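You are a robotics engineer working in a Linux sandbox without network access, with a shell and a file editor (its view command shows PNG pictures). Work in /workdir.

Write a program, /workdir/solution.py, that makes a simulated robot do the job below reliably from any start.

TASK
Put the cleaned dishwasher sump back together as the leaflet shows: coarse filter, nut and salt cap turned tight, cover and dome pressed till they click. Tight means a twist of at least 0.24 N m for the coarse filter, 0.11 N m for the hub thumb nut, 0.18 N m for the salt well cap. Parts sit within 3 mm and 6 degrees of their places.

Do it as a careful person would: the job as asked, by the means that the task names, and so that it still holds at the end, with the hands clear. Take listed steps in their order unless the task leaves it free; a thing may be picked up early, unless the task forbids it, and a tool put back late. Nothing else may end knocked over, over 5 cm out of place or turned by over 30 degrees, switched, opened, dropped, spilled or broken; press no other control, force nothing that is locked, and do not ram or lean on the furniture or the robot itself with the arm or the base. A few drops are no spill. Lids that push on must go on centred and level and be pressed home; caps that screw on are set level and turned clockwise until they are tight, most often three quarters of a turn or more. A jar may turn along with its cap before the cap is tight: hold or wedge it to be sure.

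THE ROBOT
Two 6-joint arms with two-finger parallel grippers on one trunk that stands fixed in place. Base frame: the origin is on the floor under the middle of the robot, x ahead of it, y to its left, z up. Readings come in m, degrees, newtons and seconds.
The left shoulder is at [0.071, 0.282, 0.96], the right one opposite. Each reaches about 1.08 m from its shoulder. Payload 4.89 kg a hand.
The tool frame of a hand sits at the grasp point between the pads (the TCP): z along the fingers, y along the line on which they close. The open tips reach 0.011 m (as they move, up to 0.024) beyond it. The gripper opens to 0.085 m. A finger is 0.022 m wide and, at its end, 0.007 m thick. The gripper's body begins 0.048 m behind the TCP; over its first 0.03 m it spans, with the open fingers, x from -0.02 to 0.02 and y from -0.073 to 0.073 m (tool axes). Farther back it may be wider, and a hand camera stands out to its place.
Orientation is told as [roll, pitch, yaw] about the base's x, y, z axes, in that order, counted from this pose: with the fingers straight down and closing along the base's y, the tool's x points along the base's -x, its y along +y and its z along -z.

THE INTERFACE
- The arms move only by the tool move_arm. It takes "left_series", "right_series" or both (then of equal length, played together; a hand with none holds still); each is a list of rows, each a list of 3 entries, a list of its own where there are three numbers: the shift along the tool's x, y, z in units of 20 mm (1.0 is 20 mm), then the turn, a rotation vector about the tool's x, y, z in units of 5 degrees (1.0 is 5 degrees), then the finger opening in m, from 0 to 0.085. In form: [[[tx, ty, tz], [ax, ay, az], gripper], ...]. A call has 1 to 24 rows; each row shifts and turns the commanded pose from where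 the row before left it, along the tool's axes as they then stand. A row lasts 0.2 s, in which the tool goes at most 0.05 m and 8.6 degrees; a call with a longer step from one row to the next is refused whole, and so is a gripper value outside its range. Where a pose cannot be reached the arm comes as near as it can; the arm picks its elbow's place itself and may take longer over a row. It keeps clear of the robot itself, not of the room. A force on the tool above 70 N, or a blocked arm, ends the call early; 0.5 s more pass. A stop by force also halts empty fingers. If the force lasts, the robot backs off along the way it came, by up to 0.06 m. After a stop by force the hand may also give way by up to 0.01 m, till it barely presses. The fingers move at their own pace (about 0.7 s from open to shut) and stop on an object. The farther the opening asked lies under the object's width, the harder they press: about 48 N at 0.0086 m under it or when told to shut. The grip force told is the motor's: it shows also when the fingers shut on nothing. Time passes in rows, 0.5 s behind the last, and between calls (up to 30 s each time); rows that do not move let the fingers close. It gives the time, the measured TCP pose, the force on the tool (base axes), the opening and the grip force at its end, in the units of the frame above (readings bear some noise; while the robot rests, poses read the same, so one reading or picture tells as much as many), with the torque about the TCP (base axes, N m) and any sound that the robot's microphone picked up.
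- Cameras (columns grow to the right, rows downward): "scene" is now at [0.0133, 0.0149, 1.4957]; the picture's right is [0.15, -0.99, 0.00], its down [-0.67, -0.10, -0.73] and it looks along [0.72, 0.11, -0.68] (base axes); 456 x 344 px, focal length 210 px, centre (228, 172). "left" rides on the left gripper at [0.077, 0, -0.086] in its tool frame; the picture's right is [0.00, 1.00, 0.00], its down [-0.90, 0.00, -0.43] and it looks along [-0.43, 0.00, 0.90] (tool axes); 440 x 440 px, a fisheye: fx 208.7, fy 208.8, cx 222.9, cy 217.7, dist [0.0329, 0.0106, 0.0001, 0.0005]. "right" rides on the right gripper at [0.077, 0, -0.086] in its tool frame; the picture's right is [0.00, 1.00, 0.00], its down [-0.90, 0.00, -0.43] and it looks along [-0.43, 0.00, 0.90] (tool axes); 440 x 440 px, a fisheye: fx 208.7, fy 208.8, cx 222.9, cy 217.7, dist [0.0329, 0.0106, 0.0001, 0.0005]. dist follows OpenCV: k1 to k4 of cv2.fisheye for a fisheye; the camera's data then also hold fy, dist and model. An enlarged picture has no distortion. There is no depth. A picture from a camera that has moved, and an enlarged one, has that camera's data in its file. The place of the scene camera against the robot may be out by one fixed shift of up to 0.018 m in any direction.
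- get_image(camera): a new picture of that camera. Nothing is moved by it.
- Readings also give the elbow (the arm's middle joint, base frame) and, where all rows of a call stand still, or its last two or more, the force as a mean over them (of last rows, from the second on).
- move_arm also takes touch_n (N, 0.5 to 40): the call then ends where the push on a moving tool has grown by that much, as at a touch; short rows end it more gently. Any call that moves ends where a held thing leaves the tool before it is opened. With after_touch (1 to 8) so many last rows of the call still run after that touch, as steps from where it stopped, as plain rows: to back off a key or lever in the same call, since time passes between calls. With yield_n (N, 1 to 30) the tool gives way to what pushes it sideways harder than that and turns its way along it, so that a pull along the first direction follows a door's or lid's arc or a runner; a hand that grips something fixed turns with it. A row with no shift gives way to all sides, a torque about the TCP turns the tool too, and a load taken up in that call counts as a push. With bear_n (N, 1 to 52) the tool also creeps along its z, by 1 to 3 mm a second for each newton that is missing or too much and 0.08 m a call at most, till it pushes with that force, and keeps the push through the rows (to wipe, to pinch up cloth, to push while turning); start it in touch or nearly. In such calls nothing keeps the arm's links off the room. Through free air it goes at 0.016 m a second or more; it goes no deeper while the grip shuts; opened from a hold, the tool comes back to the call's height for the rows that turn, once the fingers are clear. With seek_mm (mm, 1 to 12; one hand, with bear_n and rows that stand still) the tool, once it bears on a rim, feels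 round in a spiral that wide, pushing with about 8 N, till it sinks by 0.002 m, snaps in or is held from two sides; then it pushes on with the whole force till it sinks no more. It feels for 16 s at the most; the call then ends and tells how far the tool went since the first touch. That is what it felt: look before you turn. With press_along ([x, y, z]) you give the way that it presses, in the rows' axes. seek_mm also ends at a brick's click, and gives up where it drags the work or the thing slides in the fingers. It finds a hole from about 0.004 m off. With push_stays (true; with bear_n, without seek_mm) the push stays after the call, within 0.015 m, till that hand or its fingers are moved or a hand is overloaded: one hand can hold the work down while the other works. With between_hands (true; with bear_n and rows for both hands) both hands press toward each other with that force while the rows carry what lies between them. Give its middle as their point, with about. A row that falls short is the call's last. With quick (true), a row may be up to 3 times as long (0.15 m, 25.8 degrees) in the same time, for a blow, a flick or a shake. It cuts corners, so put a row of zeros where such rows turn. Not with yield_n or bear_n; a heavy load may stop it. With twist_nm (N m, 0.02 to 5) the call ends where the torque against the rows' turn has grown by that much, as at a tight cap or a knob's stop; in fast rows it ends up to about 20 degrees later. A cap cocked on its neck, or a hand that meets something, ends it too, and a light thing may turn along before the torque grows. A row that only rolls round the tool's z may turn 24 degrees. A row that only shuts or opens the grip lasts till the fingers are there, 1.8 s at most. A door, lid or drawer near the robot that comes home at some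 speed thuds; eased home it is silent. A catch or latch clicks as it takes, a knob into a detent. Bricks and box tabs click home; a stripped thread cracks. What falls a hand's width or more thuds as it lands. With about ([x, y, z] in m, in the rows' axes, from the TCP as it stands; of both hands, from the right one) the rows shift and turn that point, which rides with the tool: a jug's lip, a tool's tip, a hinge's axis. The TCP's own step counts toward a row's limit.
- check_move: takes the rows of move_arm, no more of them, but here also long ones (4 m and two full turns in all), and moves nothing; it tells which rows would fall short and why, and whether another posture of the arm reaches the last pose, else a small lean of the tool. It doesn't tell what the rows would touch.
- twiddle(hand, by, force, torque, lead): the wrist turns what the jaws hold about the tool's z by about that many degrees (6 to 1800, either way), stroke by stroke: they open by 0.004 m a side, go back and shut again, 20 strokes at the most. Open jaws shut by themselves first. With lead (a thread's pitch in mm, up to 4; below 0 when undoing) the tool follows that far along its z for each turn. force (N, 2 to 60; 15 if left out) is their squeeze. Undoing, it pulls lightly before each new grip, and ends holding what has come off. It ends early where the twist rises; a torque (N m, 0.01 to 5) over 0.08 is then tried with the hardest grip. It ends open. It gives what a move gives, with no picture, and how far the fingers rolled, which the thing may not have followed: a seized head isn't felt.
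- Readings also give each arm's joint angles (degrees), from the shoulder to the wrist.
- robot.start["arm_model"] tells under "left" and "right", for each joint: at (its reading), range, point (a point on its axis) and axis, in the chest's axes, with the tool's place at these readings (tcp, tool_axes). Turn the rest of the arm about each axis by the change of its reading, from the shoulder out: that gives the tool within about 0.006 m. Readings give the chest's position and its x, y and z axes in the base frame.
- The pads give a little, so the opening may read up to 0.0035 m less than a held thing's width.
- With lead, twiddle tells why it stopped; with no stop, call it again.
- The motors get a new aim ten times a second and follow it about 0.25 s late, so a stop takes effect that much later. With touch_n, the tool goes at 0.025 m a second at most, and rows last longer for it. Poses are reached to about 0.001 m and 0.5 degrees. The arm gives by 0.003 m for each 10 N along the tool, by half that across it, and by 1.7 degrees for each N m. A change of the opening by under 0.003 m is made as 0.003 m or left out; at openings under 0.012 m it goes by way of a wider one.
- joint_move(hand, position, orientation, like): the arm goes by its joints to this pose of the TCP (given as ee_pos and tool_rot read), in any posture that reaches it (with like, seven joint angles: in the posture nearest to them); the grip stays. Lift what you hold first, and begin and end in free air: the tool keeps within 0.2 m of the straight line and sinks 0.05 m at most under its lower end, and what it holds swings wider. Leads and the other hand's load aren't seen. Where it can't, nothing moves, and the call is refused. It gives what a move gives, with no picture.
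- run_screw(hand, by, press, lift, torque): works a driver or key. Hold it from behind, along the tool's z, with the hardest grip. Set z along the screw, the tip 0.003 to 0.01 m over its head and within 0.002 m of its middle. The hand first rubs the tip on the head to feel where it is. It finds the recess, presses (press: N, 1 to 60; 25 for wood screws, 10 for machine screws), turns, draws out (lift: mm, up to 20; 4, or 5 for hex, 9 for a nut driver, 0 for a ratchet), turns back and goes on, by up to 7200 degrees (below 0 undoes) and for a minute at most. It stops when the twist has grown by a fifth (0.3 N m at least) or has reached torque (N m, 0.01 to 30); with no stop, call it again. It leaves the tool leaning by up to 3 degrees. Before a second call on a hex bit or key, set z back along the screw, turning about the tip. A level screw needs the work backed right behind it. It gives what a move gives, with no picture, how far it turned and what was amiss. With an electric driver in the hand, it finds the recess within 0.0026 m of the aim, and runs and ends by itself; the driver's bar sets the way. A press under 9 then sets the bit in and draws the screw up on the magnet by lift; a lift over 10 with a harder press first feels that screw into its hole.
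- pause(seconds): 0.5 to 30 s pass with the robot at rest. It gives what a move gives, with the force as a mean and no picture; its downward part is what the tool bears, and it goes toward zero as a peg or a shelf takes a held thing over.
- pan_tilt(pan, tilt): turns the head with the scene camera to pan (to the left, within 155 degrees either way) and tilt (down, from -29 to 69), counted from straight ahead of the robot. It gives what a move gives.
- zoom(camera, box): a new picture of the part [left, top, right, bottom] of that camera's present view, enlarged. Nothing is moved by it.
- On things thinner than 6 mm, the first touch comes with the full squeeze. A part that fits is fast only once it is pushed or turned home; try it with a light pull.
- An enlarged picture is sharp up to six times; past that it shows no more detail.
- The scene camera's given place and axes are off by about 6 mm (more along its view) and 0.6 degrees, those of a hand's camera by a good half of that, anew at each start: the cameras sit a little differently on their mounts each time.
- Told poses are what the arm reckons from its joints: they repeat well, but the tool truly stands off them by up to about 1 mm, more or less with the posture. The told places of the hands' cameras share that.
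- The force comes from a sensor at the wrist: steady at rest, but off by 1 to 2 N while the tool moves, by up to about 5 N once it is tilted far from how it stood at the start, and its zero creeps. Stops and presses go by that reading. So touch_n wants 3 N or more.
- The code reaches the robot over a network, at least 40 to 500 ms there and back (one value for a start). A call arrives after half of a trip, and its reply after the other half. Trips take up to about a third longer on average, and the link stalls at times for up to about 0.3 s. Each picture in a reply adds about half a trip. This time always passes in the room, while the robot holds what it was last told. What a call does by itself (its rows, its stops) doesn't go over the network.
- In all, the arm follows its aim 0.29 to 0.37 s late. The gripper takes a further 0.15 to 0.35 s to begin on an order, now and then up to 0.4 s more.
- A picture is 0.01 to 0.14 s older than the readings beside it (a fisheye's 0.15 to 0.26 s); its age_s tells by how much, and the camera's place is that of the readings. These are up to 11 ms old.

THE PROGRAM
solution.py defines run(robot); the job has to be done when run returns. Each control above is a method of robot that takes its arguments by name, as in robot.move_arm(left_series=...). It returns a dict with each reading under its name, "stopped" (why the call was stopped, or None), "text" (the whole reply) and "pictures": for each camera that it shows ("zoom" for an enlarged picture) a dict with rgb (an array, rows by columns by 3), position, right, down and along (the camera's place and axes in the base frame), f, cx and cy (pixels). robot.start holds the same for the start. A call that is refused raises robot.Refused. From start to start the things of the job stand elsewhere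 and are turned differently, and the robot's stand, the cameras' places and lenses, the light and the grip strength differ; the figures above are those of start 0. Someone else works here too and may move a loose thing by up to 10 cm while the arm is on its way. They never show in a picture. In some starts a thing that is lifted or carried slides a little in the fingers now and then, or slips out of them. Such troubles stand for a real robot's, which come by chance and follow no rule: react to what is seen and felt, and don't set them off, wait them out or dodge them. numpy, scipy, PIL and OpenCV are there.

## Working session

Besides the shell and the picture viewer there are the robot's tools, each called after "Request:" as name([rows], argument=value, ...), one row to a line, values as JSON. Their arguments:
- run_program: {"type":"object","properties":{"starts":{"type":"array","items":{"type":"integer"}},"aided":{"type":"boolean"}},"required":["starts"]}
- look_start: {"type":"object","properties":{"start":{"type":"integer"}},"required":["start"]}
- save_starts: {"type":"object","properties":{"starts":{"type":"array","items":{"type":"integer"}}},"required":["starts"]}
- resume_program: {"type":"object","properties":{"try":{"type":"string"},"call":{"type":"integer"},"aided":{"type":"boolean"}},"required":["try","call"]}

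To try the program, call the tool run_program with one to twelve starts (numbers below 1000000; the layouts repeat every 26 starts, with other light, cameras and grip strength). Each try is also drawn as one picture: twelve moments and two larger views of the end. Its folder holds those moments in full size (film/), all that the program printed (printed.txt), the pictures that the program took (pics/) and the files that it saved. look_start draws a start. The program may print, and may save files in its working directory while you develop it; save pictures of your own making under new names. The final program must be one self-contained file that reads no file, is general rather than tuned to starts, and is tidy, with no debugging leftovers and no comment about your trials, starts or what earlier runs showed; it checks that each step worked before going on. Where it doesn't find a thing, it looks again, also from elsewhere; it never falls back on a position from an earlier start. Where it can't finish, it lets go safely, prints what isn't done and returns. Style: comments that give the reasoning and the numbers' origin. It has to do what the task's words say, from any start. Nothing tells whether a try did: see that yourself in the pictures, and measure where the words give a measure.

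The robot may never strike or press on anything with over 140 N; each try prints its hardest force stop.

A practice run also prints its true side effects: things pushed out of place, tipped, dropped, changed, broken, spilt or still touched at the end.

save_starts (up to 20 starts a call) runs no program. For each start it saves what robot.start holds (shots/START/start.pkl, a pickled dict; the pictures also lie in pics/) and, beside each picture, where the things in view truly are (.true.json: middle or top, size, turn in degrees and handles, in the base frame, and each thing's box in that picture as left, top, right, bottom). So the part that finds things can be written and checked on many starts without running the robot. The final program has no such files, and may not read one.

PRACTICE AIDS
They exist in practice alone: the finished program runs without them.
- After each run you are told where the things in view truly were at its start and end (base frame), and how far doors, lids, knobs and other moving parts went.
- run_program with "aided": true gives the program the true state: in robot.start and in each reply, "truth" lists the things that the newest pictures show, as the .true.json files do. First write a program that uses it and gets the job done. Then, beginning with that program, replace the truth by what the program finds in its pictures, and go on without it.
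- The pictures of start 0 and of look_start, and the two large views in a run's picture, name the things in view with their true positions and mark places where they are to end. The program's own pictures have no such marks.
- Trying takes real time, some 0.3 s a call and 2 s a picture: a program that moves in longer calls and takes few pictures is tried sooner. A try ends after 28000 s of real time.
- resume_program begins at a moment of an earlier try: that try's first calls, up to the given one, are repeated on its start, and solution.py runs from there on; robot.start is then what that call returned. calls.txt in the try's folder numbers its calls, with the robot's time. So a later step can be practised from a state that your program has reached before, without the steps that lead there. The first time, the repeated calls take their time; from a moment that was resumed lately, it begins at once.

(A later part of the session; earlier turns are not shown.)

```bash
cd /workdir && cat src/e_arm.py src/d_body.py
```

```text
ROW_SHIFT, ROW_TURN = 0.045, 8.0    # just under what one row may do
ROWS_PER_CALL = 24
GIVE = 0.3 * MM                     # how far the arm gives for each newton along the tool
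TRAVEL_MARGIN = 10 * MM             # the arm lags and cuts corners by about this much at speed
LINK_MARGIN = 12 * MM               # the links feel no touch, and the room is known to some 5 mm
EFFORT = np.array([2.0, 2.0, 1.2, 1.0, 1.0, 1.0])   # time that a degree of each joint costs


class Spheres:
    """An obstacle made of spheres: the other arm."""

    def __init__(self, centres, radii):
        self.centres, self.radii = centres, radii

    def distance(self, points, reach):
        low, high = (self.centres - self.radii[:, None]).min(0), (self.centres + self.radii[:, None]).max(0)
        near = np.max(np.maximum(low - points, points - high), -1) < reach
        result = np.full(near.shape, np.inf)
        result[near] = (np.linalg.norm(points[near][:, None] - self.centres, axis=2) - self.radii).min(1)
        return result


def pose_steps(start, end, step, degrees=ROW_TURN):
    """Poses along the straight way to end, no farther apart than step and degrees."""
    way = offset(start, end)
    count = max(1, math.ceil(max(np.linalg.norm(way[:3]) / step, np.degrees(np.linalg.norm(way[3:])) / degrees)))
    return list(nudged(start, np.outer(np.arange(1, count + 1) / count, way)))


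def joint_steps(start, end, step):
    count = max(1, math.ceil(np.max(np.abs(end - start) * EFFORT) / step))
    return start + np.outer(np.arange(1, count + 1) / count, end - start)


def find_path(start, goal, is_free, rounds=400):
    """Joint waypoints from start to goal: straight, else in an arch, else by two random trees."""
    def open_way(a, b):
        return is_free(joint_steps(a, b, 2.0)).all()

    if open_way(start, goal):
        return [goal]
    for up in (2, 4, 7, 11, 16):
        # Shoulder and wrist turning alike lift the tool without tilting it.
        lift = np.array([0, up, 0, up, 0, 0]) * -np.sign(start[1] + start[2] / 2)
        for way in ([start, start + lift, goal + lift, goal], [start, (start + goal) / 2 + lift, goal]):
            if all(open_way(a, b) for a, b in zip(way, way[1:])):
                return way[1:]
    trees = [[(start, None)], [(goal, None)]]

    def grow(tree, toward):
        nearest = min(tree, key=lambda node: np.linalg.norm((node[0] - toward) * EFFORT))
        steps = joint_steps(nearest[0], toward, 2.0)
        free = int(np.cumprod(is_free(steps)).sum())
        if free:
            tree.append((steps[free - 1], nearest))
        return (tree[-1] if free else nearest), free == len(steps)

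    for i in range(rounds):
        spread = RANDOM.choice([8, 20, 20 + 100 * i / rounds]) / EFFORT
        sample = start + RANDOM.random() * (goal - start) + RANDOM.normal(size=6) * spread
        node, _ = grow(trees[i % 2], np.clip(sample, JOINT_LOW + 1, JOINT_HIGH - 1))
        other, joined = grow(trees[1 - i % 2], node[0])
        if joined:
            halves = [[], []]
            for half, link in zip(halves, (node, other)[::1 - 2 * (i % 2)]):
                while link:
                    half.append(link[0])
                    link = link[1]
            way = halves[0][::-1] + halves[1]
            for _ in range(40):
                # Cut corners between random points of the way.
                a, b = sorted(RANDOM.integers(len(way) - 1, size=2))
                p, q = (way[k] + RANDOM.choice([0, RANDOM.random(), 1]) * (way[k + 1] - way[k]) for k in (a, b))
                if b > a and open_way(p, q):
                    way = way[:a + 1] + [p, q] + way[b + 1:]
            kept = [start]
            while len(way) > 1:
                way = way[next((k for k in range(len(way) - 1, 1, -1) if open_way(way[0], way[k])), 1):]
                kept.append(way[0])
            return kept[1:]
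    return None


class Arm:
    """One arm with its hand and camera: readings, straight moves, and travel round obstacles."""

    def __init__(self, robot, side, scene):
        self.robot, self.side, self.scene = robot, side, scene
        self.linkage = Linkage(side)
        self.clicks = 0
        self.held, self.in_hand = None, None    # the part in the fingers, and its pose in the tool frame
        self.bias = np.eye(4)                   # makes this arm's told poses agree with the other's
        self.read(robot.start)
        self.opening = min(self.gap, 0.085)
        self.lens = robot.start["pictures"][side]
        self.camera_in_tool = inverse(self.pose) @ camera_pose(self.lens)
        self.mount = np.eye(4)      # how the camera truly sits against its told place
        self.cast = np.zeros(2)     # its colour cast
        self.calibrated = False
        self.parked = False

    def read(self, reply):
        def value(name):
            return np.array(reply[f"{self.side}_{name}"], float)

        turned = Rotation.from_euler("xyz", value("tool_rot"), degrees=True).as_matrix()
        self.pose = self.bias @ frame(turned, value("ee_pos")) @ FINGERS_DOWN
        self.joints = np.delete(value("joint angles"), 2)   # the third of the seven is a dummy
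        self.posture = self.linkage.posture(self.joints)
        self.force, self.torque = value("contact_force"), value("ft_torque")
        self.gap, self.squeeze = float(value("finger_gap")), float(value("finger_force"))
        heard = " ".join(line for line in reply["text"].splitlines() if line.startswith("heard"))
        self.clicks += "snap" in heard or "click" in heard
        if self.held:
            self.held.pose = self.pose @ self.in_hand

    def ask(self, control, **arguments):
        try:
            return getattr(self.robot, control)(**arguments)
        except self.robot.Refused as refusal:
            raise Trouble(f"{control} was refused: {refusal}") from refusal

    # ---- moving

    def follow(self, poses, rest=0, **options):
        """Goes through the poses, a row each. Returns why it was stopped, or None."""
        self.parked &= len(poses) == 0
        poses = list(poses) + [None] * rest
        for first in range(0, len(poses), ROWS_PER_CALL):
            rows, last = [], self.pose
            for pose in poses[first:first + ROWS_PER_CALL]:
                step = np.zeros(6) if pose is None else offset(np.eye(4), inverse(last) @ pose)
                parts = math.ceil(max(np.linalg.norm(step[:3]) / 0.049, np.degrees(np.linalg.norm(step[3:])) / 8.5, 1))
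                step, last = step / parts, last if pose is None else pose
                rows.append([(step[:3] / 0.02).tolist(), (np.degrees(step[3:]) / 5).tolist(), self.opening])
            reply = self.ask("move_arm", **{f"{self.side}_series": rows}, **options)
            self.read(reply)
            if reply["stopped"]:
                return reply["stopped"]
        return None

    def rest(self, rows=2, **options):
        return self.follow([], rest=rows, **options)

    def set_opening(self, opening):
        """The fingers need up to 0.75 s to begin and 0.7 s for their whole way."""
        self.opening = float(np.clip(opening, 0, 0.085))
        self.rest(5)

    def move(self, *targets, step=0.02):
        poses = []
        for target in targets:
            poses += pose_steps(poses[-1] if poses else self.pose, target, step, 5.0)
        return self.follow(poses, rest=1)

    def settle(self, target):
        """Takes out what is left after a move, less the half millimetre by which the arm overshoots."""
        miss = target[:3, 3] - self.pose[:3, 3]
        if np.linalg.norm(miss) > 0.8 * MM:
            self.move(self.sparing(shift(*-0.5 * MM * unit(miss)) @ target), step=0.008)

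    def sparing(self, target):
        """The wrist has 0.7 degrees of backlash, so chasing a smaller miss only turns it the other way."""
        close = np.degrees(np.linalg.norm(offset(self.pose, target)[3:])) < 0.8
        return frame(self.pose[:3, :3], target[:3, 3]) if close else target

    def feel(self, target, newtons=5.0, step=0.005):
        """Goes straight toward the target till it touches something. Returns how far short it stayed.

        The arm misses its aim by the same amount as long as it keeps its direction,
        so each further call in that direction takes out the miss of the one before.
        """
        start = self.pose
        self.follow(pose_steps(start, self.sparing(target), step), touch_n=newtons)
        return float((target[:3, 3] - self.pose[:3, 3]) @ unit(target[:3, 3] - start[:3, 3]))

    def pressing(self, newtons):
        """Options for move_arm that push straight down, however the tool leans."""
        return {"bear_n": newtons, "press_along": (-self.pose[2, :3]).tolist()}

    def unload(self, weight):
        """Backs off till it barely presses; else the hand would spring down when the fingers open."""
        for _ in range(2):
            push = self.force[2] - weight
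            if push > 3:
                self.move(raised(self.pose, GIVE * (push - 1.5)))

    def as_obstacle(self):
        centres, radii = self.linkage.spheres(self.joints)
        hand = apply(self.pose, np.array([[0, 0, -0.02], [0.02, 0, -0.09], [0, 0, -0.17]]))
        return Spheres(np.r_[centres, hand], np.r_[radii, 0.08, 0.09, 0.05] + 0.03)

    def clearance(self, joints, hand, things, reach=0.01):
        """The least gap between the things and the hand's spheres or the arm's links, for each set of joints."""
        result = np.full(len(joints), reach)
        links, thickness = self.linkage.spheres(joints)
        bodies = [(apply(self.linkage.tool(joints), hand[:, :3]), hand[:, 3], things),
                  (links, thickness + LINK_MARGIN,
                   self.scene.room + [self.scene.clutter] + [t for t in things if isinstance(t, Spheres)])]
        for centres, radii, obstacles in bodies:
            low, high = centres.min((0, 1)), centres.max((0, 1))
            for thing in obstacles:
                if isinstance(thing, Thing):
                    away = np.maximum(np.maximum(low - thing.centre(), thing.centre() - high), 0)
                    if np.linalg.norm(away) > thing.shape.radius + radii.max() + reach:
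                        continue
                result = np.minimum(result, (thing.distance(centres, radii + reach) - radii).min(1))
        return result

    def travel_room(self, joints):
        """Clearance beyond the margin that travel at speed needs, with whatever the hand holds."""
        hand = hand_spheres(min(self.gap, self.opening), abs(self.gap - self.opening) / 2)
        hand = hand[(hand[:, 3] > MM) | (np.arange(len(hand)) % 3 == 0)]
        if self.held:
            points = apply(self.in_hand, self.held.shape.edges[::4, 0])
            # The far ends of a long part swing wider.
            hand = np.r_[hand, np.c_[points, 0.08 * np.hypot(points[:, 0], points[:, 1])]]
        return self.clearance(joints, hand + [0, 0, 0, TRAVEL_MARGIN], self.scene.in_way_of_travel(self))

    def way_out(self, joints):
        """From a tight spot: small joint steps, each the one that gains most room."""
        moves = np.array(list(itertools.product((0, 1, -1), repeat=5)))
        moves = np.c_[unit(moves), np.zeros(len(moves))] * 2 / EFFORT
        way = [joints]
        while len(way) < 40 and self.travel_room(way[-1][None])[0] < 0:
            best = np.argmax(self.travel_room(way[-1] + moves) - 0.05 * MM * np.count_nonzero(moves, 1))
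            if best == 0:
                break
            way.append(way[-1] + moves[best])
        return way

    def plan(self, goal, rounds=400):
        """Joint waypoints from here to the goal, or None."""
        first, last = self.way_out(self.joints), self.way_out(goal)
        allowed = min(0, *self.travel_room(np.array([first[-1], last[-1]])))

        def is_free(joints):
            # The tool must not swing up, and no row may ask for a straight wrist.
            steady = (self.linkage.tool(joints)[:, 2, 2] < -0.2) & (np.abs(np.abs(joints[:, 4]) - 90) < 70)
            return steady & (self.travel_room(joints) >= allowed)

        way = find_path(first[-1], last[-1], is_free, rounds) if allowed > -TRAVEL_MARGIN / 2 else None
        return way and first[1:] + way + last[-2::-1]

    def travel(self, target, make_way=True):
        """Goes to a pose in free air along a planned way."""
        if make_way:
            self.scene.make_way_for(self)
        goal, reachable = self.linkage.solve(target, self.posture)
        way = self.plan(goal) if reachable else None
        if way is None:
            raise Trouble(f"no free way for the {self.side} arm")
        poses = [self.pose]
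        for a, b in zip([self.joints] + way, way):
            fine = self.linkage.tool(joint_steps(a, b, 0.4))
            for pose, ahead in zip(fine, fine[1:]):
                turned = np.degrees(np.arccos(np.clip((np.sum(poses[-1][:3, :3] * ahead[:3, :3]) - 1) / 2, -1, 1)))
                if np.linalg.norm(ahead[:3, 3] - poses[-1][:3, 3]) > ROW_SHIFT or turned > ROW_TURN:
                    poses.append(pose)
            poses += [fine[-1]] * (1 + (len(fine) > 10))    # a still row keeps the corner from being cut
        # The arm needs a second to come to rest, and a picture is up to 0.26 s older than its told place.
        stopped = self.follow(poses[1:], rest=3)
        miss = offset(self.pose, target)
        if stopped or np.linalg.norm(miss[:3]) > 8 * MM or np.degrees(np.linalg.norm(miss[3:])) > 4:
            raise Trouble(f"the {self.side} arm did not get through ({stopped or 'fell short'})")

    # ---- looking

    def zoom(self, point, half, rest=0):
        """An enlarged picture that reaches `half` metres to each side of the point."""
        self.rest(rest)
        lens = self.lens
        local = apply(inverse(self.pose @ self.camera_in_tool @ self.mount), point[None])[0]
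        # The window in the plain picture; enlarging more than six times shows no more detail.
        reach = max(math.atan2(half, np.linalg.norm(local)), math.radians(10))
        low, high = (np.tan(np.clip(np.arctan2(local[:2], local[2]) + side * reach, -0.95, 0.95)) for side in (-1, 1))
        corners = np.array([[low, [low[0], high[1]]], [[high[0], low[1]], high]])
        # Its corners in the fisheye picture.
        angle = np.arctan(np.linalg.norm(corners, axis=2, keepdims=True))
        bent = angle * (1 + sum(k * angle ** (2 * i + 2) for i, k in enumerate(lens["dist"])))
        uv = np.clip([lens["cx"], lens["cy"]] + lens["f"] * bent * unit(corners), 0, lens["rgb"].shape[1::-1])
        box = uv[0, :, 0].max(), uv[:, 0, 1].max(), uv[1, :, 0].min(), uv[:, 1, 1].min()
        return View(self.ask("zoom", camera=self.side, box=[round(v) for v in box])["pictures"]["zoom"], self)

    def stations(self, point, half, distance, slant, unlike=(), ignore=()):
        """Tool poses from which the camera has a free view of the point, the handiest first, with their costs.

        They favour that distance and slant from straight above, and differ from the views in `unlike`.
        """
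        azimuth, lean, factor, roll = (a.ravel() for a in np.meshgrid(
            np.arange(0, 360, 30) + RANDOM.uniform(0, 30), (4, 14, 24, 34, 44, 54), (1, 1.2, 1.5, 1.9),
            np.arange(0, 360, 20) + RANDOM.uniform(0, 20)))
        # The fingertips show from 6 degrees under the picture's middle, so the point is kept above it.
        above = np.clip(np.degrees(np.arctan2(half, distance * factor)) - 3, 4, 24)
        cameras = shift(*point) @ turn("z", azimuth) @ turn("y", lean) @ shift(z=distance * factor) \
            @ FINGERS_DOWN @ turn("z", roll) @ turn("x", -above)
        tools = cameras @ inverse(self.camera_in_tool)
        joints, ok = self.linkage.solve(tools, self.posture)
        cost = np.max(np.abs(joints - self.joints) * EFFORT, 1) / 90 + ((lean - slant) / 15) ** 2 + 2 * (factor - 1)
        for view in unlike:
            apart = angle_between(cameras[:, :3, 3] - point, view.camera[:3, 3] - point)
            cost += 5 * np.exp(-(apart / 28) ** 2)
            if not self.calibrated:
                # Only different rolls tell a shifted camera from a shifted pan.
                cost += 4 * np.exp(-(angle_between(cameras[:, :3, 0], view.camera[:3, 0]) / 45) ** 2)
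        order = np.flatnonzero(ok & (tools[:, 2, 2] < -0.55))
        order = order[np.argsort(cost[order])]
        probes = point + np.r_[[[0, 0, 0]], ring_of_points(min(0.4 * half / MM, 25), 0, 4)]
        blockers = [thing for thing in self.scene.solid_things() if thing not in ignore]
        for batch in np.array_split(order, len(order) // 40 + 1):
            for i in batch[self.travel_room(joints[batch]) >= 0] if len(batch) else ():
                eye = cameras[i, :3, 3]
                ray = point + np.outer(np.linspace(0, 1, 8), eye - point)
                if not hidden(probes, eye, blockers).any() \
                        and self.scene.other(self).as_obstacle().distance(ray, 0.05).min() > 0:
                    yield tools[i], cost[i]

    def look(self, point, half, distance, slant, unlike=(), ignore=()):
        self.scene.make_way_for(self)
        for tool, _ in itertools.islice(self.stations(point, half, distance, slant, unlike, ignore), 3):
            with suppress(Trouble):
                self.travel(tool)
                return self.zoom(point, half)
        raise Trouble(f"the {self.side} camera gets no free view")


# ------------------------------------------------------------ arms and hands
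# Link lengths, offsets and joint ranges are those of robot.start["arm_model"];
# the gripper's outline was measured in pictures from the other hand.

FINGERS_DOWN = np.diag([-1.0, 1.0, -1.0, 1.0])
UPPER_ARM, FOREARM, WRIST_SIDE, WRIST_AHEAD, WRIST_TO_TCP = 0.425, 0.392, 0.134, 0.1, 0.242
# The elbow keeps a bend of 10 degrees, and each joint a few degrees of its range in hand.
# From 151 degrees of the fifth joint on, the gripper would meet the wrist.
JOINT_LOW = np.array([-168, -94, 10, -63, -146, -171])
JOINT_HIGH = np.array([168, 110, 160, 270, 146, 171])


def tip_reach(gap):
    """How far the fingertips stand beyond the TCP: they swing on links 57.5 mm long."""
    return math.sqrt(0.0575 ** 2 - (gap / 2 - 0.0055) ** 2) - 0.033


def finger_boxes(gap):
    """Corners (tool frame) of boxes that cover the fingers with a little to spare."""
    inner, tip = gap / 2 / MM, tip_reach(gap) / MM
    boxes = [((-12, 12), (inner - 0.7, inner + 9), (tip - 39, tip + 1)),
             ((-10, 10), (inner + 7, inner + 15), (tip - 45, tip - 5)),
             ((-21, 21), (inner - 1, inner + 35), (tip - 60, tip - 37)),
             ((-21, 21), (0, 78), (-70, -44))]
    return [np.array(list(itertools.product(*box))) * [1, side, 1] * MM for box in boxes for side in (1, -1)]


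def hand_spheres(gap, play=0.0):
    """Spheres (x, y, z, radius) that cover the hand while each finger opens by `play` more."""
    inner, tip = gap / 2 / MM, tip_reach(gap) / MM
    pad, back = inner + 7.5 + play / MM, inner + 14 + play / MM
    finger = [(x, y, tip, 0.7) for x in np.linspace(-11, 11, 7) for y in (inner + 0.7, (inner + pad) / 2, pad)]
    finger += [(x, y, tip - up, 0.7) for x in (-11, 0, 11) for y in (inner + 0.7, pad) for up in (6, 13, 21, 30)]
    finger += [(x, back, tip - up, 0.7) for x in (-8, 0, 8) for up in (6, 14, 24, 34)]
    finger += [(x, inner + 13, tip - 48, 13) for x in (-8, 8)] + [(x, back + 10, tip - 51, 10) for x in (-5, 5)]
    finger += [(0, (back + 70) / 2, -50, 15), (0, 60, -66, 16), (0, 58, -82, 18), (0, 24, -70, 26)]
    body = [(0, 0, -70, 26), (0, 0, -120, 44), (0, 0, -155, 44), (0, 0, -190, 44),
            (81, 0, -98, 24), (-43, 0, -94, 22), (-43, 0, -110, 22)]
    return np.r_[finger, np.array(finger) * [1, -1, 1, 1], body] * MM


class Linkage:
    """Forward and inverse kinematics of one arm; joints are six angles in degrees."""

    def __init__(self, side):
        self.sign = 1 if side == "left" else -1
        self.shoulder = np.array([0.06, 0.42 * self.sign, 0.96])

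    def frames(self, joints):
        """Frames at the shoulder, the elbow, the forearm's end, the wrist and the TCP."""
        s, q = self.sign, np.moveaxis(joints, -1, 0)
        shoulder = shift(*self.shoulder) @ turn("z", -s * q[0]) @ turn("y", q[1])
        elbow = shoulder @ shift(z=UPPER_ARM) @ turn("y", q[2])
        end = elbow @ shift(z=FOREARM) @ turn("y", -q[3])
        wrist = end @ shift(WRIST_AHEAD, -s * WRIST_SIDE) @ turn("x", s * (q[4] - 90))
        return shoulder, elbow, end, wrist, wrist @ turn("z", s * q[5]) @ FINGERS_DOWN @ shift(z=WRIST_TO_TCP)

    def tool(self, joints):
        return self.frames(joints)[-1]

    def posture(self, joints):
        """Whether the arm reaches back over its shoulder, and whether its wrist is flipped."""
        wrist = self.frames(joints)[3][:3, 3] - self.shoulder
        return bool(wrist @ turn("z", -self.sign * joints[0])[:3, 0] < 0), bool(joints[4] < 0)

    def solve(self, tools, posture):
        """Joint angles for the tool poses in that posture, and which of them are within range."""
        s, (backward, flipped) = self.sign, posture
        wrist = tools[..., :3, 3] - WRIST_TO_TCP * tools[..., :3, 2] - self.shoulder
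        away = np.hypot(wrist[..., 0], wrist[..., 1])
        aside = s * np.degrees(np.arcsin(np.minimum(WRIST_SIDE / away, 1)))
        azimuth = np.degrees(np.arctan2(wrist[..., 1], wrist[..., 0])) + (180 - aside if backward else aside)
        m = turn("z", -azimuth) @ tools @ FINGERS_DOWN
        pitch = np.degrees(np.arctan2(m[..., 0, 2], m[..., 2, 2])) + 180 * flipped
        swing = np.degrees(np.arcsin(np.clip(-m[..., 1, 2], -1, 1)))
        roll = np.degrees(np.arctan2(m[..., 1, 0], m[..., 1, 1])) + 180 * flipped
        ahead = np.sqrt(np.maximum(away ** 2 - WRIST_SIDE ** 2, 0)) * (-1 if backward else 1) \
            - WRIST_AHEAD * np.cos(np.radians(pitch))
        above = wrist[..., 2] + WRIST_AHEAD * np.sin(np.radians(pitch))
        bend = np.arccos(np.clip((ahead ** 2 + above ** 2 - UPPER_ARM ** 2 - FOREARM ** 2)
                                 / (2 * UPPER_ARM * FOREARM), -1, 1))
        lift = np.degrees(np.arctan2(ahead, above)
                          - np.arctan2(FOREARM * np.sin(bend), UPPER_ARM + FOREARM * np.cos(bend)))
        joints = np.stack([wrap(-s * azimuth), lift, np.degrees(bend), wrap(lift + np.degrees(bend) - pitch - 105) + 105,
                           wrap(90 + s * (180 - swing if flipped else swing)), wrap(s * roll)], -1)
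        # Near a straight wrist, or with the wrist over the shoulder, small steps need wild joint motion.
        regular = (np.abs(swing) < 70) & (away > WRIST_SIDE + 0.04)
        return joints, regular & np.all((joints > JOINT_LOW) & (joints < JOINT_HIGH), -1)

    def spheres(self, joints):
        """Centres and radii of spheres that cover the arm from its upper arm to its wrist."""
        shoulder, elbow, end, wrist, _ = self.frames(joints)
        inward = -self.sign
        links = [(shoulder, [(0, 0.135 * inward, z, 0.056) for z in (0.15, 0.25, 0.35)]),
                 (elbow, [(0, y * inward, 0, 0.06) for y in (-0.003, 0.07, 0.15)]
                  + [(0, -0.003 * inward, z, r) for z, r in zip(np.arange(1, 12) * 0.032, (0.058, 0.055, 0.05, *[0.044] * 8))]),
                 (end, [(0, y * inward, 0, 0.05) for y in (-0.01, 0.06, 0.134)] + [(-0.03, 0.134 * inward, 0, 0.05)]),
                 (wrist, [(0, 0, 0.02, 0.05), (0, 0, -0.03, 0.05)])]
        centres = np.concatenate([apply(link, np.array(rows)[:, :3]) for link, rows in links], -2)
        return centres, np.array([row[3] for _, rows in links for row in rows])
```

```bash
cd /workdir && cat src/b_models.py && (timeout 300 python tools/p1.py 3 2>&1 | tail -16)
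```

```text
# -------------------------------------------------------------------- models
# All sizes come from fitting these shapes to enlarged pictures taken from
# several sides; they are good to about 0.2 mm. A model's origin is under its
# middle, on the face that it stands on.

DECK = 60.0
PUMP, FILTER, SALT = (-85.2, -47.1), (-18.1, -47.1), (95.1, -50.2)
HUB, FLOAT, FEED = (-0.1, 45.0), (100.1, 60.1), (-126.3, 86.1)


def make_pan(rim=1.0, spacing=4):
    shape = Shape(spacing)
    shape.box(-148.7, 148.7, -108.6, 108.6, 0, 65.5, top=0.7 * rim)
    shape.box(-146.2, 146.2, -106.1, 106.1, DECK, 65.5, top=0.7 * rim, foot=0.3 * rim, cut=True)
    shape.box(-125.1, 24.9, -92.2, -2.0, 35.5, DECK, top=1.0, foot=0.3, cut=True)
    shape.tube(15.6, 35.5, 39.8, at=PUMP, side=0, foot=0).hole(13.4, 26, 39.8, at=PUMP)
    shape.hole(26.5, 8, 35.5, at=FILTER)
    shape.tube(23.2, DECK, 80.1, bore=19.1, at=SALT, side=0, foot=0)
    shape.tube(13.8, DECK, 90.1, at=HUB, foot=0).tube(7.9, 90.1, 127.3, at=HUB, bevel=1.4)
    shape.tube(18.4, DECK, 63.9, bore=16.5, at=FLOAT, side=0, foot=0).tube(3.9, DECK, 83.1, at=FLOAT, foot=0)
    shape.tube(14.0, DECK, 78, at=FEED, side=0, foot=0).hole(11.0, DECK - 3, 78, at=FEED, foot=0)
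    shape.box(-100, 100, 108, 134, 0, 45)   # somewhere here the drain stub stands out
    return Thing("sump pan", shape, colour="grey", core=apply(grid(0.12, 0.08, 0.08), np.array([[0, 0, 0.05]]))[:, 0])


def make_holder():
    """The wooden ring on the board in which the feed pipe may stand."""
    return Thing("holder", Shape(spacing=2).tube(14, 0, 13, bore=11), colour="wood",
                 core=np.r_[ring_of_points(12.5, 13), ring_of_points(3, 0, 4)])


def make_board():
    shape = Shape(spacing=15).box(-205, 205, -400, 400, -9, 0, top=1.0)
    core = np.array([[x, y, 0] for x in (-185, 0, 185) for y in (-380, -250, 250, 380)]) * MM
    return Thing("board", shape, colour="wood", core=core)


@dataclass
class Grip:
    """Where a part may be held: two opposite faces, or a round wall, between heights z0 and z1 (mm)."""
    width: float
    z0: float
    z1: float
    at: tuple = (0, 0)
    spins: tuple = (0,)     # directions of the fingers that differ despite the part's symmetry


class Part(Thing):
    """A loose part, with its seat in the pan's frame and the way it is fastened there."""

    def __init__(self, name, colour, shape, core, grips, seat, entry, symmetry=24, lying=90,
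                 reversible=False, short=0, click=False, twist=0, soft=False):
        super().__init__(name, shape, colour=colour, core=core)
        self.grips = grips
        self.seat = shift(*np.array(seat) * MM)
        self.entry = entry * MM         # how far above its seat it first meets something
        self.spins = turn("z", np.arange(symmetry) * 360 / symmetry)
        self.round = symmetry > 2
        self.lying = lying              # its tilt when it lies on its side
        self.reversible = reversible    # the same either way up
        self.short = short * MM         # it is let go this far above its seat: on its thread, its catch or for the fingers
        self.click, self.twist, self.soft = click, twist, soft
        self.fast = not (click or twist)
        self.seated = False
        self.last_seen = None           # where to look first while its pose is unknown

    def lose(self):
        if self.pose is not None:
            self.pose, self.last_seen = None, self.centre()


def make_parts():
    """The parts in the order of the leaflet's steps."""
    def lid(radius, height):
        shape = Shape().tube(radius, 0, height, top=0.6, bevel=1)
        return shape.circle(radius - 2.5, 0, 1.0, outward=0, upward=-1)   # its hollow shows from below only

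    valve = Shape(spacing=1.7).tube(9.6, 0, 2.5, top=0, side=0).tube(11.4, 2.5, 6.8, top=0.7, side=1, foot=0.2)
    valve.tube(5.3, 6.8, 21.2, side=1, foot=0.2)

    sieve = Shape(spacing=4).box(-79, 79, -49, 49, 6, 10, top=1.0).box(-73, 73, -43, 43, 0, 6)
    sieve.hole(27.2, -1, 10, at=(32, 0), foot=0).box(-25.2, -14.6, -15.4, 15.4, 10, 24.2, top=0.7, side=0.5)

    fine = Shape().tube(24.9, 0, 5, bore=22.3, top=0).tube(24.5, 5, 54.3, bore=23, top=0, side=0.3, foot=0)
    fine.tube(25.5, 54.3, 66.3, bore=23)

    # The grip fin may stand at any angle, so it is a plain drum without edges.
    coarse = Shape().tube(20.1, 0, 5.9, side=1, foot=1).tube(19.4, 5.9, 49.7, top=0, foot=0, side=1)
    coarse.tube(26, 49.7, 57.7, side=1, foot=1).tube(19, 57.7, 69.7, top=0, side=0, foot=0)

    spray = Shape(spacing=3).tube(20, 0, 15, bore=9, side=0, foot=0.2)
    for end in (1, -1):
        for x0, x1, half in ((15, 55, 14), (55, 113, 12.5)):
            spray.box(*sorted((end * x0, end * x1)), -half, half, 0, 11)
        for side in (1, -1):
            spray.line((end * 24, side * 13.9, 10.9), (end * 100, side * 10.4, 10.9), 0.6, (0, side, 0))
        spray.line((end * 112.6, -5, 10.9), (end * 112.6, 5, 10.9), 0.6, (end, 0, 0))

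    def along_x(xs, y, z):
        return np.array([[x, side * y, z] for x in xs for side in (1, -1)]) * MM

    return [
        Part("check valve", "red", valve, np.r_[ring_of_points(8, 4), ring_of_points(2, 17, 4)], [Grip(11.2, 9, 21)],
             (*PUMP, 26), entry=14, lying=108, short=3),
        Part("pump cover", "white", lid(19.6, 15.5), np.r_[ring_of_points(15, 14), ring_of_points(4, 14, 4)],
             [Grip(39.2, 3, 14.5)], (*PUMP, 36.3), entry=10, short=2, click=True),
        Part("sump sieve", "steel", sieve, along_x((-70, -45, -5, 70), 40, 9),
             [Grip(10.6, 11, 24, (-20, 0), (90, 270)), Grip(30.8, 11, 24, (-20, 0), (0, 180))],
             (FILTER[0] - 32, FILTER[1], DECK - 6), entry=6, symmetry=1, lying=None),
        Part("fine filter", "white", fine, ring_of_points(24.2, 65, 12), [Grip(51, 52, 66)],
             (*FILTER, 8), entry=56),
        Part("coarse filter", "dark", coarse, np.r_[ring_of_points(24.3, 56), ring_of_points(12, 3, 4)],
             [Grip(52.4, 49.7, 57.7)], (*FILTER, 24.2), entry=50, lying=83, twist=0.24, short=4.5),
        Part("feed pipe", "grey", Shape().tube(8.9, 0, 19, top=0).tube(12, 19, 70.2, side=1).hole(6.1, 20, 70.2, foot=0),
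             np.r_[ring_of_points(9, 69), ring_of_points(4, 50, 4)], [Grip(24, 52, 70)],
             (*FEED, DECK), entry=18),
        # The seal is soft, so it is taken by its wall; the inner finger stays above the neck.
        Part("salt seal", "dark", Shape().tube(28.9, 0, 8, bore=25.1), ring_of_points(27, 6, 12),
             [Grip(6.4, 0, 8, (0, 25.8), (0, 180))], (*SALT, DECK), entry=21, reversible=True, short=20, soft=True),
        Part("float", "orange", Shape().tube(15, 0, 15.7, bore=5.9), ring_of_points(11, 14), [Grip(30, 4, 15.7)],
             (*FLOAT, DECK), entry=23, reversible=True),
        Part("salt well cap", "green", lid(29, 19), ring_of_points(20, 17), [Grip(57.6, 3, 18)],
             (*SALT, 68), entry=12, twist=0.18, short=6.5),
        Part("float dome", "white", lid(22.3, 29.3), np.r_[ring_of_points(18, 27), ring_of_points(4, 27, 4)],
             [Grip(44.6, 13, 27.5)], (*FLOAT, DECK), entry=23, short=3, click=True),
        Part("bearing ring", "yellow", Shape(spacing=2).tube(16, 0, 8.1, bore=9.6), ring_of_points(13, 7),
             [Grip(32, 0, 8.1)], (*HUB, 90.1), entry=37, reversible=True),
        Part("spray arm", "steel", spray, along_x((-95, -60, -15, 15, 60, 95), 5, 10),
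             [Grip(40, 2, 15, spins=(0, 12, 24, 156, 168))], (*HUB, 98.2), entry=29, symmetry=2, lying=None),
        Part("hub thumb nut", "blue", lid(16, 18), ring_of_points(10, 16), [Grip(31.5, 3, 17)],
             (*HUB, 114), entry=14, twist=0.11, short=13.3),
    ]


TABLE_TOP = 0.74    # first guess for the search; the pan's fit then gives the board's true height
BOARD_TOP = TABLE_TOP + 9 * MM


def make_room(board):
    """The furniture round the board, measured against the middle of the board's top."""
    def block(name, *limits):
        return Thing(name, Shape().box(*limits), board)

    return [block("table", -225, 500, -900, 650, -700, -9), block("leaflet", 245, 450, -300, 350, -9, 260),
            block("wall", -2000, 1000, 870, 1000, -800, 2000)]


def make_screen():
    """The wall screen over the left elbow. Its origin is the lower front corner of its white face.

    The left forearm tends to hide its lower edge, so it is measured by its slanted front edge alone.
    """
    shape = Shape(spacing=6).box(-17, 917, -33, -3, -19, 620).box(-17, 917, -55, -15, -32, 620)
    shape.line((0, 0, 30), (0, 0, 300), 1.0, (0, 1, 0))
    return Thing("screen", shape, colour="white", core=np.array([[9, 0, z] for z in range(60, 300, 30)]) * MM)


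# Where to look for it, seen from the board: it leans 20 degrees toward the robot.
SCREEN_NEAR = shift(-0.561, 0.398, 0.628) @ turn("z", 156) @ turn("x", -20)
== layout 3
check valve    n90 2.2s r 2.0 pitch 8 w11 c1.5 tipz 14.7
pump cover     n156 1.8s r 2.5 pitch 24 w39 c1.7 tipz 8.4
sump sieve     n360 0.3s l 0.9 pitch 0 w11 c0.8 tipz 14.0
fine filter    n152 1.9s r 2.4 pitch 8 w51 c1.5 tipz 59.7
coarse filter  n156 1.8s l 3.4 pitch 24 w52 c2.0 tipz 53.0
feed pipe      n156 0.8s r 4.0 pitch 42 w24 c2.9 tipz 65.2
salt seal      n184 2.0s r 3.1 pitch 0 w6 c2.1 tipz 1.5
float          n156 2.9s r 1.6 pitch 8 w30 c1.5 tipz 9.4
salt well cap  n156 3.1s r 0.8 pitch 0 w58 c0.8 tipz 8.0
float dome     n156 1.9s r 0.9 pitch 8 w45 c0.9 tipz 17.8
bearing ring   n156 2.2s l 3.0 pitch 8 w32 c2.0 tipz 3.1
spray arm      n579 1.0s l 1.2 pitch 8 w40 c0.9 tipz 5.3
hub thumb nut  n156 2.4s l 0.9 pitch 8 w32 c0.9 tipz 7.3
```

Request:
run_program(starts=[4,10,3,1], aided=true)

```text
start 4: the program ran to its end; ended at 459 s after 197 calls; force stops 0; side effects: none; picture: runs/028_start4/film.png
truly, at the start (base frame, m): sump pan middle [0.847, 0.13, 0.812], turned -90.0 degrees; check valve middle [0.625, 0.426, 0.759], turned 84.0 degrees; sump sieve middle [0.785, 0.395, 0.761], turned -90.0 degrees; fine filter middle [0.649, 0.344, 0.782], turned 29.0 degrees; bearing ring middle [0.674, -0.035, 0.753], turned 55.0 degrees; short spray arm middle [0.67, 0.13, 0.757], turned -90.0 degrees; float middle [0.776, -0.175, 0.757], turned 141.0 degrees; salt seal middle [0.975, -0.094, 0.753], turned 58.0 degrees; feed pipe middle [0.674, -0.261, 0.784], turned 152.0 degrees; pump cover middle [0.896, 0.413, 0.757], turned 7.0 degrees; coarse filter middle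 [0.816, 0.525, 0.77], turned 61.0 degrees; hub thumb nut middle [0.717, -0.14, 0.758], turned 22.0 degrees; float dome middle [0.75, -0.073, 0.763], turned -138.0 degrees; salt well cap middle [0.865, -0.242, 0.758], turned 47.0 degrees
truly, at the end (base frame, m): sump pan middle [0.847, 0.13, 0.812], turned -90.0 degrees; check valve middle [0.625, 0.426, 0.759], turned 84.0 degrees; sump sieve middle [0.785, 0.395, 0.761], turned -90.0 degrees; fine filter middle [0.649, 0.344, 0.782], turned 29.0 degrees; bearing ring middle [0.674, -0.035, 0.753], turned 55.0 degrees; short spray arm middle [0.67, 0.13, 0.757], turned -90.0 degrees; float middle [0.776, -0.175, 0.757], turned 141.0 degrees; salt seal middle [0.979, -0.1, 0.753], turned 57.0 degrees; feed pipe middle [0.674, -0.261, 0.784], turned 152.0 degrees; pump cover middle [0.896, 0.413, 0.757], turned 7.0 degrees; coarse filter middle [0.816, 0.525, 0.77], turned 61.0 degrees; hub thumb nut middle [0.717, -0.14, 0.758], turned 22.0 degrees; float dome middle [0.75, -0.073, 0.763], turned -138.0 degrees; salt well cap middle [0.865, -0.242, 0.758], turned 47.0 degrees; sump board middle [0.82, 0.13, 0.75], turned -90.0 degrees; sump leaflet middle [1.155, 0.187, 0.873], turned -93.0 degrees
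FAILED

start 10: the program ran to its end; ended at 498 s after 203 calls; force stops 0; side effects: none; picture: runs/028_start10/film.png
truly, at the start (base frame, m): sump pan middle [0.897, 0.08, 0.812], turned -90.0 degrees; check valve middle [0.729, 0.509, 0.75], turned 96.0 degrees; sump sieve middle [0.835, 0.345, 0.761], turned -90.0 degrees; fine filter middle [0.842, 0.534, 0.765], turned 171.0 degrees; bearing ring middle [0.746, -0.146, 0.753], turned -40.0 degrees; short spray arm middle [0.72, 0.08, 0.757], turned -90.0 degrees; float middle [0.783, -0.225, 0.757], turned 164.0 degrees; salt seal middle [0.827, -0.124, 0.753], turned 164.0 degrees; feed pipe middle [0.86, -0.305, 0.784], turned -163.0 degrees; pump cover middle [0.924, 0.394, 0.757], turned -15.0 degrees; coarse filter middle [0.722, 0.429, 0.773], turned 110.0 degrees; hub thumb nut middle [0.977, -0.198, 0.758], turned -26.0 degrees; float dome middle [0.924, -0.318, 0.763], turned -109.0 degrees; salt well cap middle [1.014, -0.119, 0.758], turned 176.0 degrees; sump board middle [0.87, 0.08, 0.75], turned -90.0 degrees
truly, at the end (base frame, m): sump pan middle [0.897, 0.08, 0.812], turned -90.0 degrees; check valve middle [0.729, 0.509, 0.75], turned 96.0 degrees; sump sieve middle [0.835, 0.345, 0.761], turned -90.0 degrees; fine filter middle [0.842, 0.534, 0.765], turned 171.0 degrees; bearing ring middle [0.746, -0.146, 0.753], turned -40.0 degrees; short spray arm middle [0.72, 0.08, 0.757], turned -90.0 degrees; float middle [0.783, -0.225, 0.757], turned 164.0 degrees; salt seal middle [0.827, -0.125, 0.753], turned 162.0 degrees; feed pipe middle [0.86, -0.305, 0.784], turned -163.0 degrees; pump cover middle [0.924, 0.394, 0.757], turned -15.0 degrees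; coarse filter middle [0.722, 0.429, 0.773], turned 110.0 degrees; hub thumb nut middle [0.977, -0.198, 0.758], turned -26.0 degrees; float dome middle [0.924, -0.318, 0.763], turned -109.0 degrees; salt well cap middle [1.014, -0.119, 0.758], turned 176.0 degrees; sump board middle [0.87, 0.08, 0.75], turned -90.0 degrees; sump leaflet middle [1.196, 0.138, 0.873], turned -95.0 degrees
FAILED

start 3: the program ran to its end; ended at 813 s after 343 calls; force stops 0; side effects: none; picture: runs/028_start3/film.png
truly, at the start (base frame, m): sump pan middle [0.847, 0.03, 0.812], turned -90.0 degrees; check valve middle [0.671, 0.215, 0.759], turned -67.0 degrees; sump sieve middle [0.785, 0.295, 0.761], turned -90.0 degrees; fine filter middle [0.642, 0.299, 0.782], turned 105.0 degrees; bearing ring middle [0.655, -0.129, 0.753], turned 5.0 degrees; short spray arm middle [0.655, 0.062, 0.757], turned -90.0 degrees; float middle [0.661, -0.191, 0.757], turned 87.0 degrees; salt seal middle [0.855, -0.369, 0.753], turned 100.0 degrees; feed pipe middle [0.935, -0.291, 0.784], turned -7.0 degrees; pump cover middle [0.641, 0.397, 0.757], turned -93.0 degrees; coarse filter middle [0.924, 0.3, 0.773], turned 88.0 degrees; hub thumb nut middle [0.68, -0.24, 0.758], turned -90.0 degrees; float dome middle [0.663, -0.347, 0.763], turned 11.0 degrees; salt well cap middle [0.816, -0.216, 0.758], turned -50.0 degrees
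truly, at the end (base frame, m): sump pan middle [0.846, 0.029, 0.812], turned -90.0 degrees; check valve middle [0.671, 0.215, 0.759], turned -67.0 degrees; sump sieve middle [0.785, 0.295, 0.761], turned -90.0 degrees; fine filter middle [0.642, 0.299, 0.782], turned 105.0 degrees; bearing ring middle [0.879, 0.03, 0.843], turned 19.0 degrees; short spray arm middle [0.88, 0.029, 0.855], turned -87.0 degrees; float middle [0.661, -0.191, 0.757], turned 87.0 degrees; salt seal middle [0.785, -0.066, 0.813], turned 125.0 degrees; feed pipe middle [0.935, -0.291, 0.784], turned -7.0 degrees; pump cover middle [0.641, 0.397, 0.757], turned -93.0 degrees; coarse filter middle [0.959, 0.302, 0.774], turned 9.0 degrees; hub thumb nut middle [0.879, 0.029, 0.873], turned -54.0 degrees; float dome middle [0.663, -0.347, 0.763], turned 11.0 degrees; salt well cap middle [0.816, -0.216, 0.758], turned -50.0 degrees; sump board middle [0.82, 0.029, 0.75], turned -90.0 degrees; sump leaflet middle [1.151, 0.128, 0.873], turned -96.0 degrees

start 1: the program ran to its end; ended at 1102 s after 500 calls; force stops 0; side effects: none; picture: runs/028_start1/film.png
truly, at the start (base frame, m): sump pan middle [0.847, 0.03, 0.812], turned -90.0 degrees; check valve middle [0.68, 0.441, 0.754], turned -105.0 degrees; sump sieve middle [0.807, 0.393, 0.761], turned -86.0 degrees; fine filter middle [0.662, 0.229, 0.782], turned 157.0 degrees; bearing ring middle [0.748, -0.195, 0.753], turned 78.0 degrees; short spray arm middle [0.67, 0.03, 0.757], turned -90.0 degrees; float middle [0.973, -0.16, 0.757], turned -149.0 degrees; salt seal middle [0.9, -0.35, 0.753], turned 109.0 degrees; feed pipe middle [0.625, -0.242, 0.784], turned 170.0 degrees; pump cover middle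 [0.876, 0.24, 0.757], turned -127.0 degrees; coarse filter middle [0.953, 0.332, 0.773], turned 146.0 degrees; hub thumb nut middle [0.832, -0.172, 0.758], turned 52.0 degrees; float dome middle [0.775, -0.298, 0.763], turned 72.0 degrees; salt well cap middle [0.895, -0.257, 0.758], turned -72.0 degrees
truly, at the end (base frame, m): sump pan middle [0.847, 0.03, 0.812], turned -90.0 degrees; check valve middle [0.68, 0.441, 0.754], turned -105.0 degrees; sump sieve middle [0.807, 0.393, 0.761], turned -86.0 degrees; fine filter middle [0.662, 0.229, 0.782], turned 157.0 degrees; bearing ring middle [0.879, 0.03, 0.843], turned 124.0 degrees; short spray arm middle [0.879, 0.029, 0.855], turned -88.0 degrees; float middle [0.973, -0.16, 0.757], turned -149.0 degrees; salt seal middle [0.785, -0.065, 0.829], turned 150.0 degrees; feed pipe middle [0.625, -0.242, 0.784], turned 170.0 degrees; pump cover middle [0.876, 0.24, 0.757], turned -127.0 degrees; coarse filter middle [0.969, 0.362, 0.774], turned 67.0 degrees; hub thumb nut middle [0.88, 0.03, 0.873], turned -61.0 degrees; float dome middle [0.775, -0.298, 0.763], turned 72.0 degrees; salt well cap middle [0.895, -0.257, 0.758], turned -72.0 degrees; sump board middle [0.82, 0.03, 0.75], turned -90.0 degrees; sump leaflet middle [1.152, 0.11, 0.873], turned -85.0 degrees
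FAILED salt seal
FAILED spray arm
```

```bash
cd /workdir; for s in 4 10; do echo "## $s"; grep -v "found " runs/028_start$s/trace.txt | tail -22 | cut -c1-330; done
```

```text
## 4
[176 415s v63 c95] inspect salt seal True [978.4  -99.7  748.76] yaw 12.3 tilt 0.0  truth-err [ 0.41 -0.7  -0.24] ttilt 0  [0.84, 0.84, 0.84, 0.84]
[176 415s v63 c98] carry right 7.7 pitch 16 w58 c5.9 tipz 4.5 seat
[180 426s v65 c98]   seat right [ 0.1   0.24 -0.02] 0.81 truth [847. 130. 812.] -90.0
[189 446s v66 c98]   picked, corrected by [0.35 0.28 0.08] gap 0.0543 0.1 [0.83]
[192 450s v67 c99] TROUBLE the salt seal is not to be made out in the fingers
[195 455s v68 c100] TROUBLE the salt seal is not to be made out in the fingers
[197 459s v68 c100] TROUBLE the salt seal is not to be made out in the fingers
[197 459s v68 c100] Traceback (most recent call last):
  File "solution.py", line 2167, in run
    try: job.install(p)
         ~~~~~~~~~~~^^^
  File "solution.py", line 2085, in g
    try: r=f(self,*a,**k)
           ~^^^^^^^^^^^^^
  File "solution.py", line 1769, in install
    raise Trouble(reason or f"the {part.name} does not stay in its seat")
          ~~~~~~~^^^^^^^^^^^^^^^^^^^^^^^^^^^^^^^^^^^^^^^^^^^^^^^^^^^^^^^^
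  File "solution.py", line 2077, in _tr
    if NT[0]>MAXT[0] or time.time()-T0>MAXT[1]: raise RuntimeError('dev abort')
                                                ^^^^^^^^^^^^^^^^^^^^^^^^^^^^^^^
RuntimeError: dev abort

## 10
[182 451s v64 c97] inspect salt seal True [ 826.95 -123.37  751.36] yaw 4.7 tilt 0.2  truth-err [-0.04  1.62  2.36] ttilt 0  [0.77, 0.77, 0.77, 0.77]
[182 451s v64 c99] carry right 3.1 pitch 0 w58 c2.1 tipz 1.5 seat
[186 462s v66 c100]   seat right [-0.26  1.87 -0.01] 0.66 truth [897.  80. 812.] -90.0
[195 483s v67 c100]   picked, corrected by [ 0.95 -0.16  0.53] gap 0.0544 0.1 [0.76]
[198 488s v68 c101] TROUBLE the salt seal is not to be made out in the fingers
[201 493s v69 c102] TROUBLE the salt seal is not to be made out in the fingers
[203 498s v69 c102] TROUBLE the salt seal is not to be made out in the fingers
[203 498s v69 c102] Traceback (most recent call last):
  File "solution.py", line 2167, in run
    try: job.install(p)
         ~~~~~~~~~~~^^^
  File "solution.py", line 2085, in g
    try: r=f(self,*a,**k)
           ~^^^^^^^^^^^^^
  File "solution.py", line 1769, in install
    raise Trouble(reason or f"the {part.name} does not stay in its seat")
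          ~~~~~~~^^^^^^^^^^^^^^^^^^^^^^^^^^^^^^^^^^^^^^^^^^^^^^^^^^^^^^^^
  File "solution.py", line 2077, in _tr
    if NT[0]>MAXT[0] or time.time()-T0>MAXT[1]: raise RuntimeError('dev abort')
                                                ^^^^^^^^^^^^^^^^^^^^^^^^^^^^^^^
RuntimeError: dev abort
```

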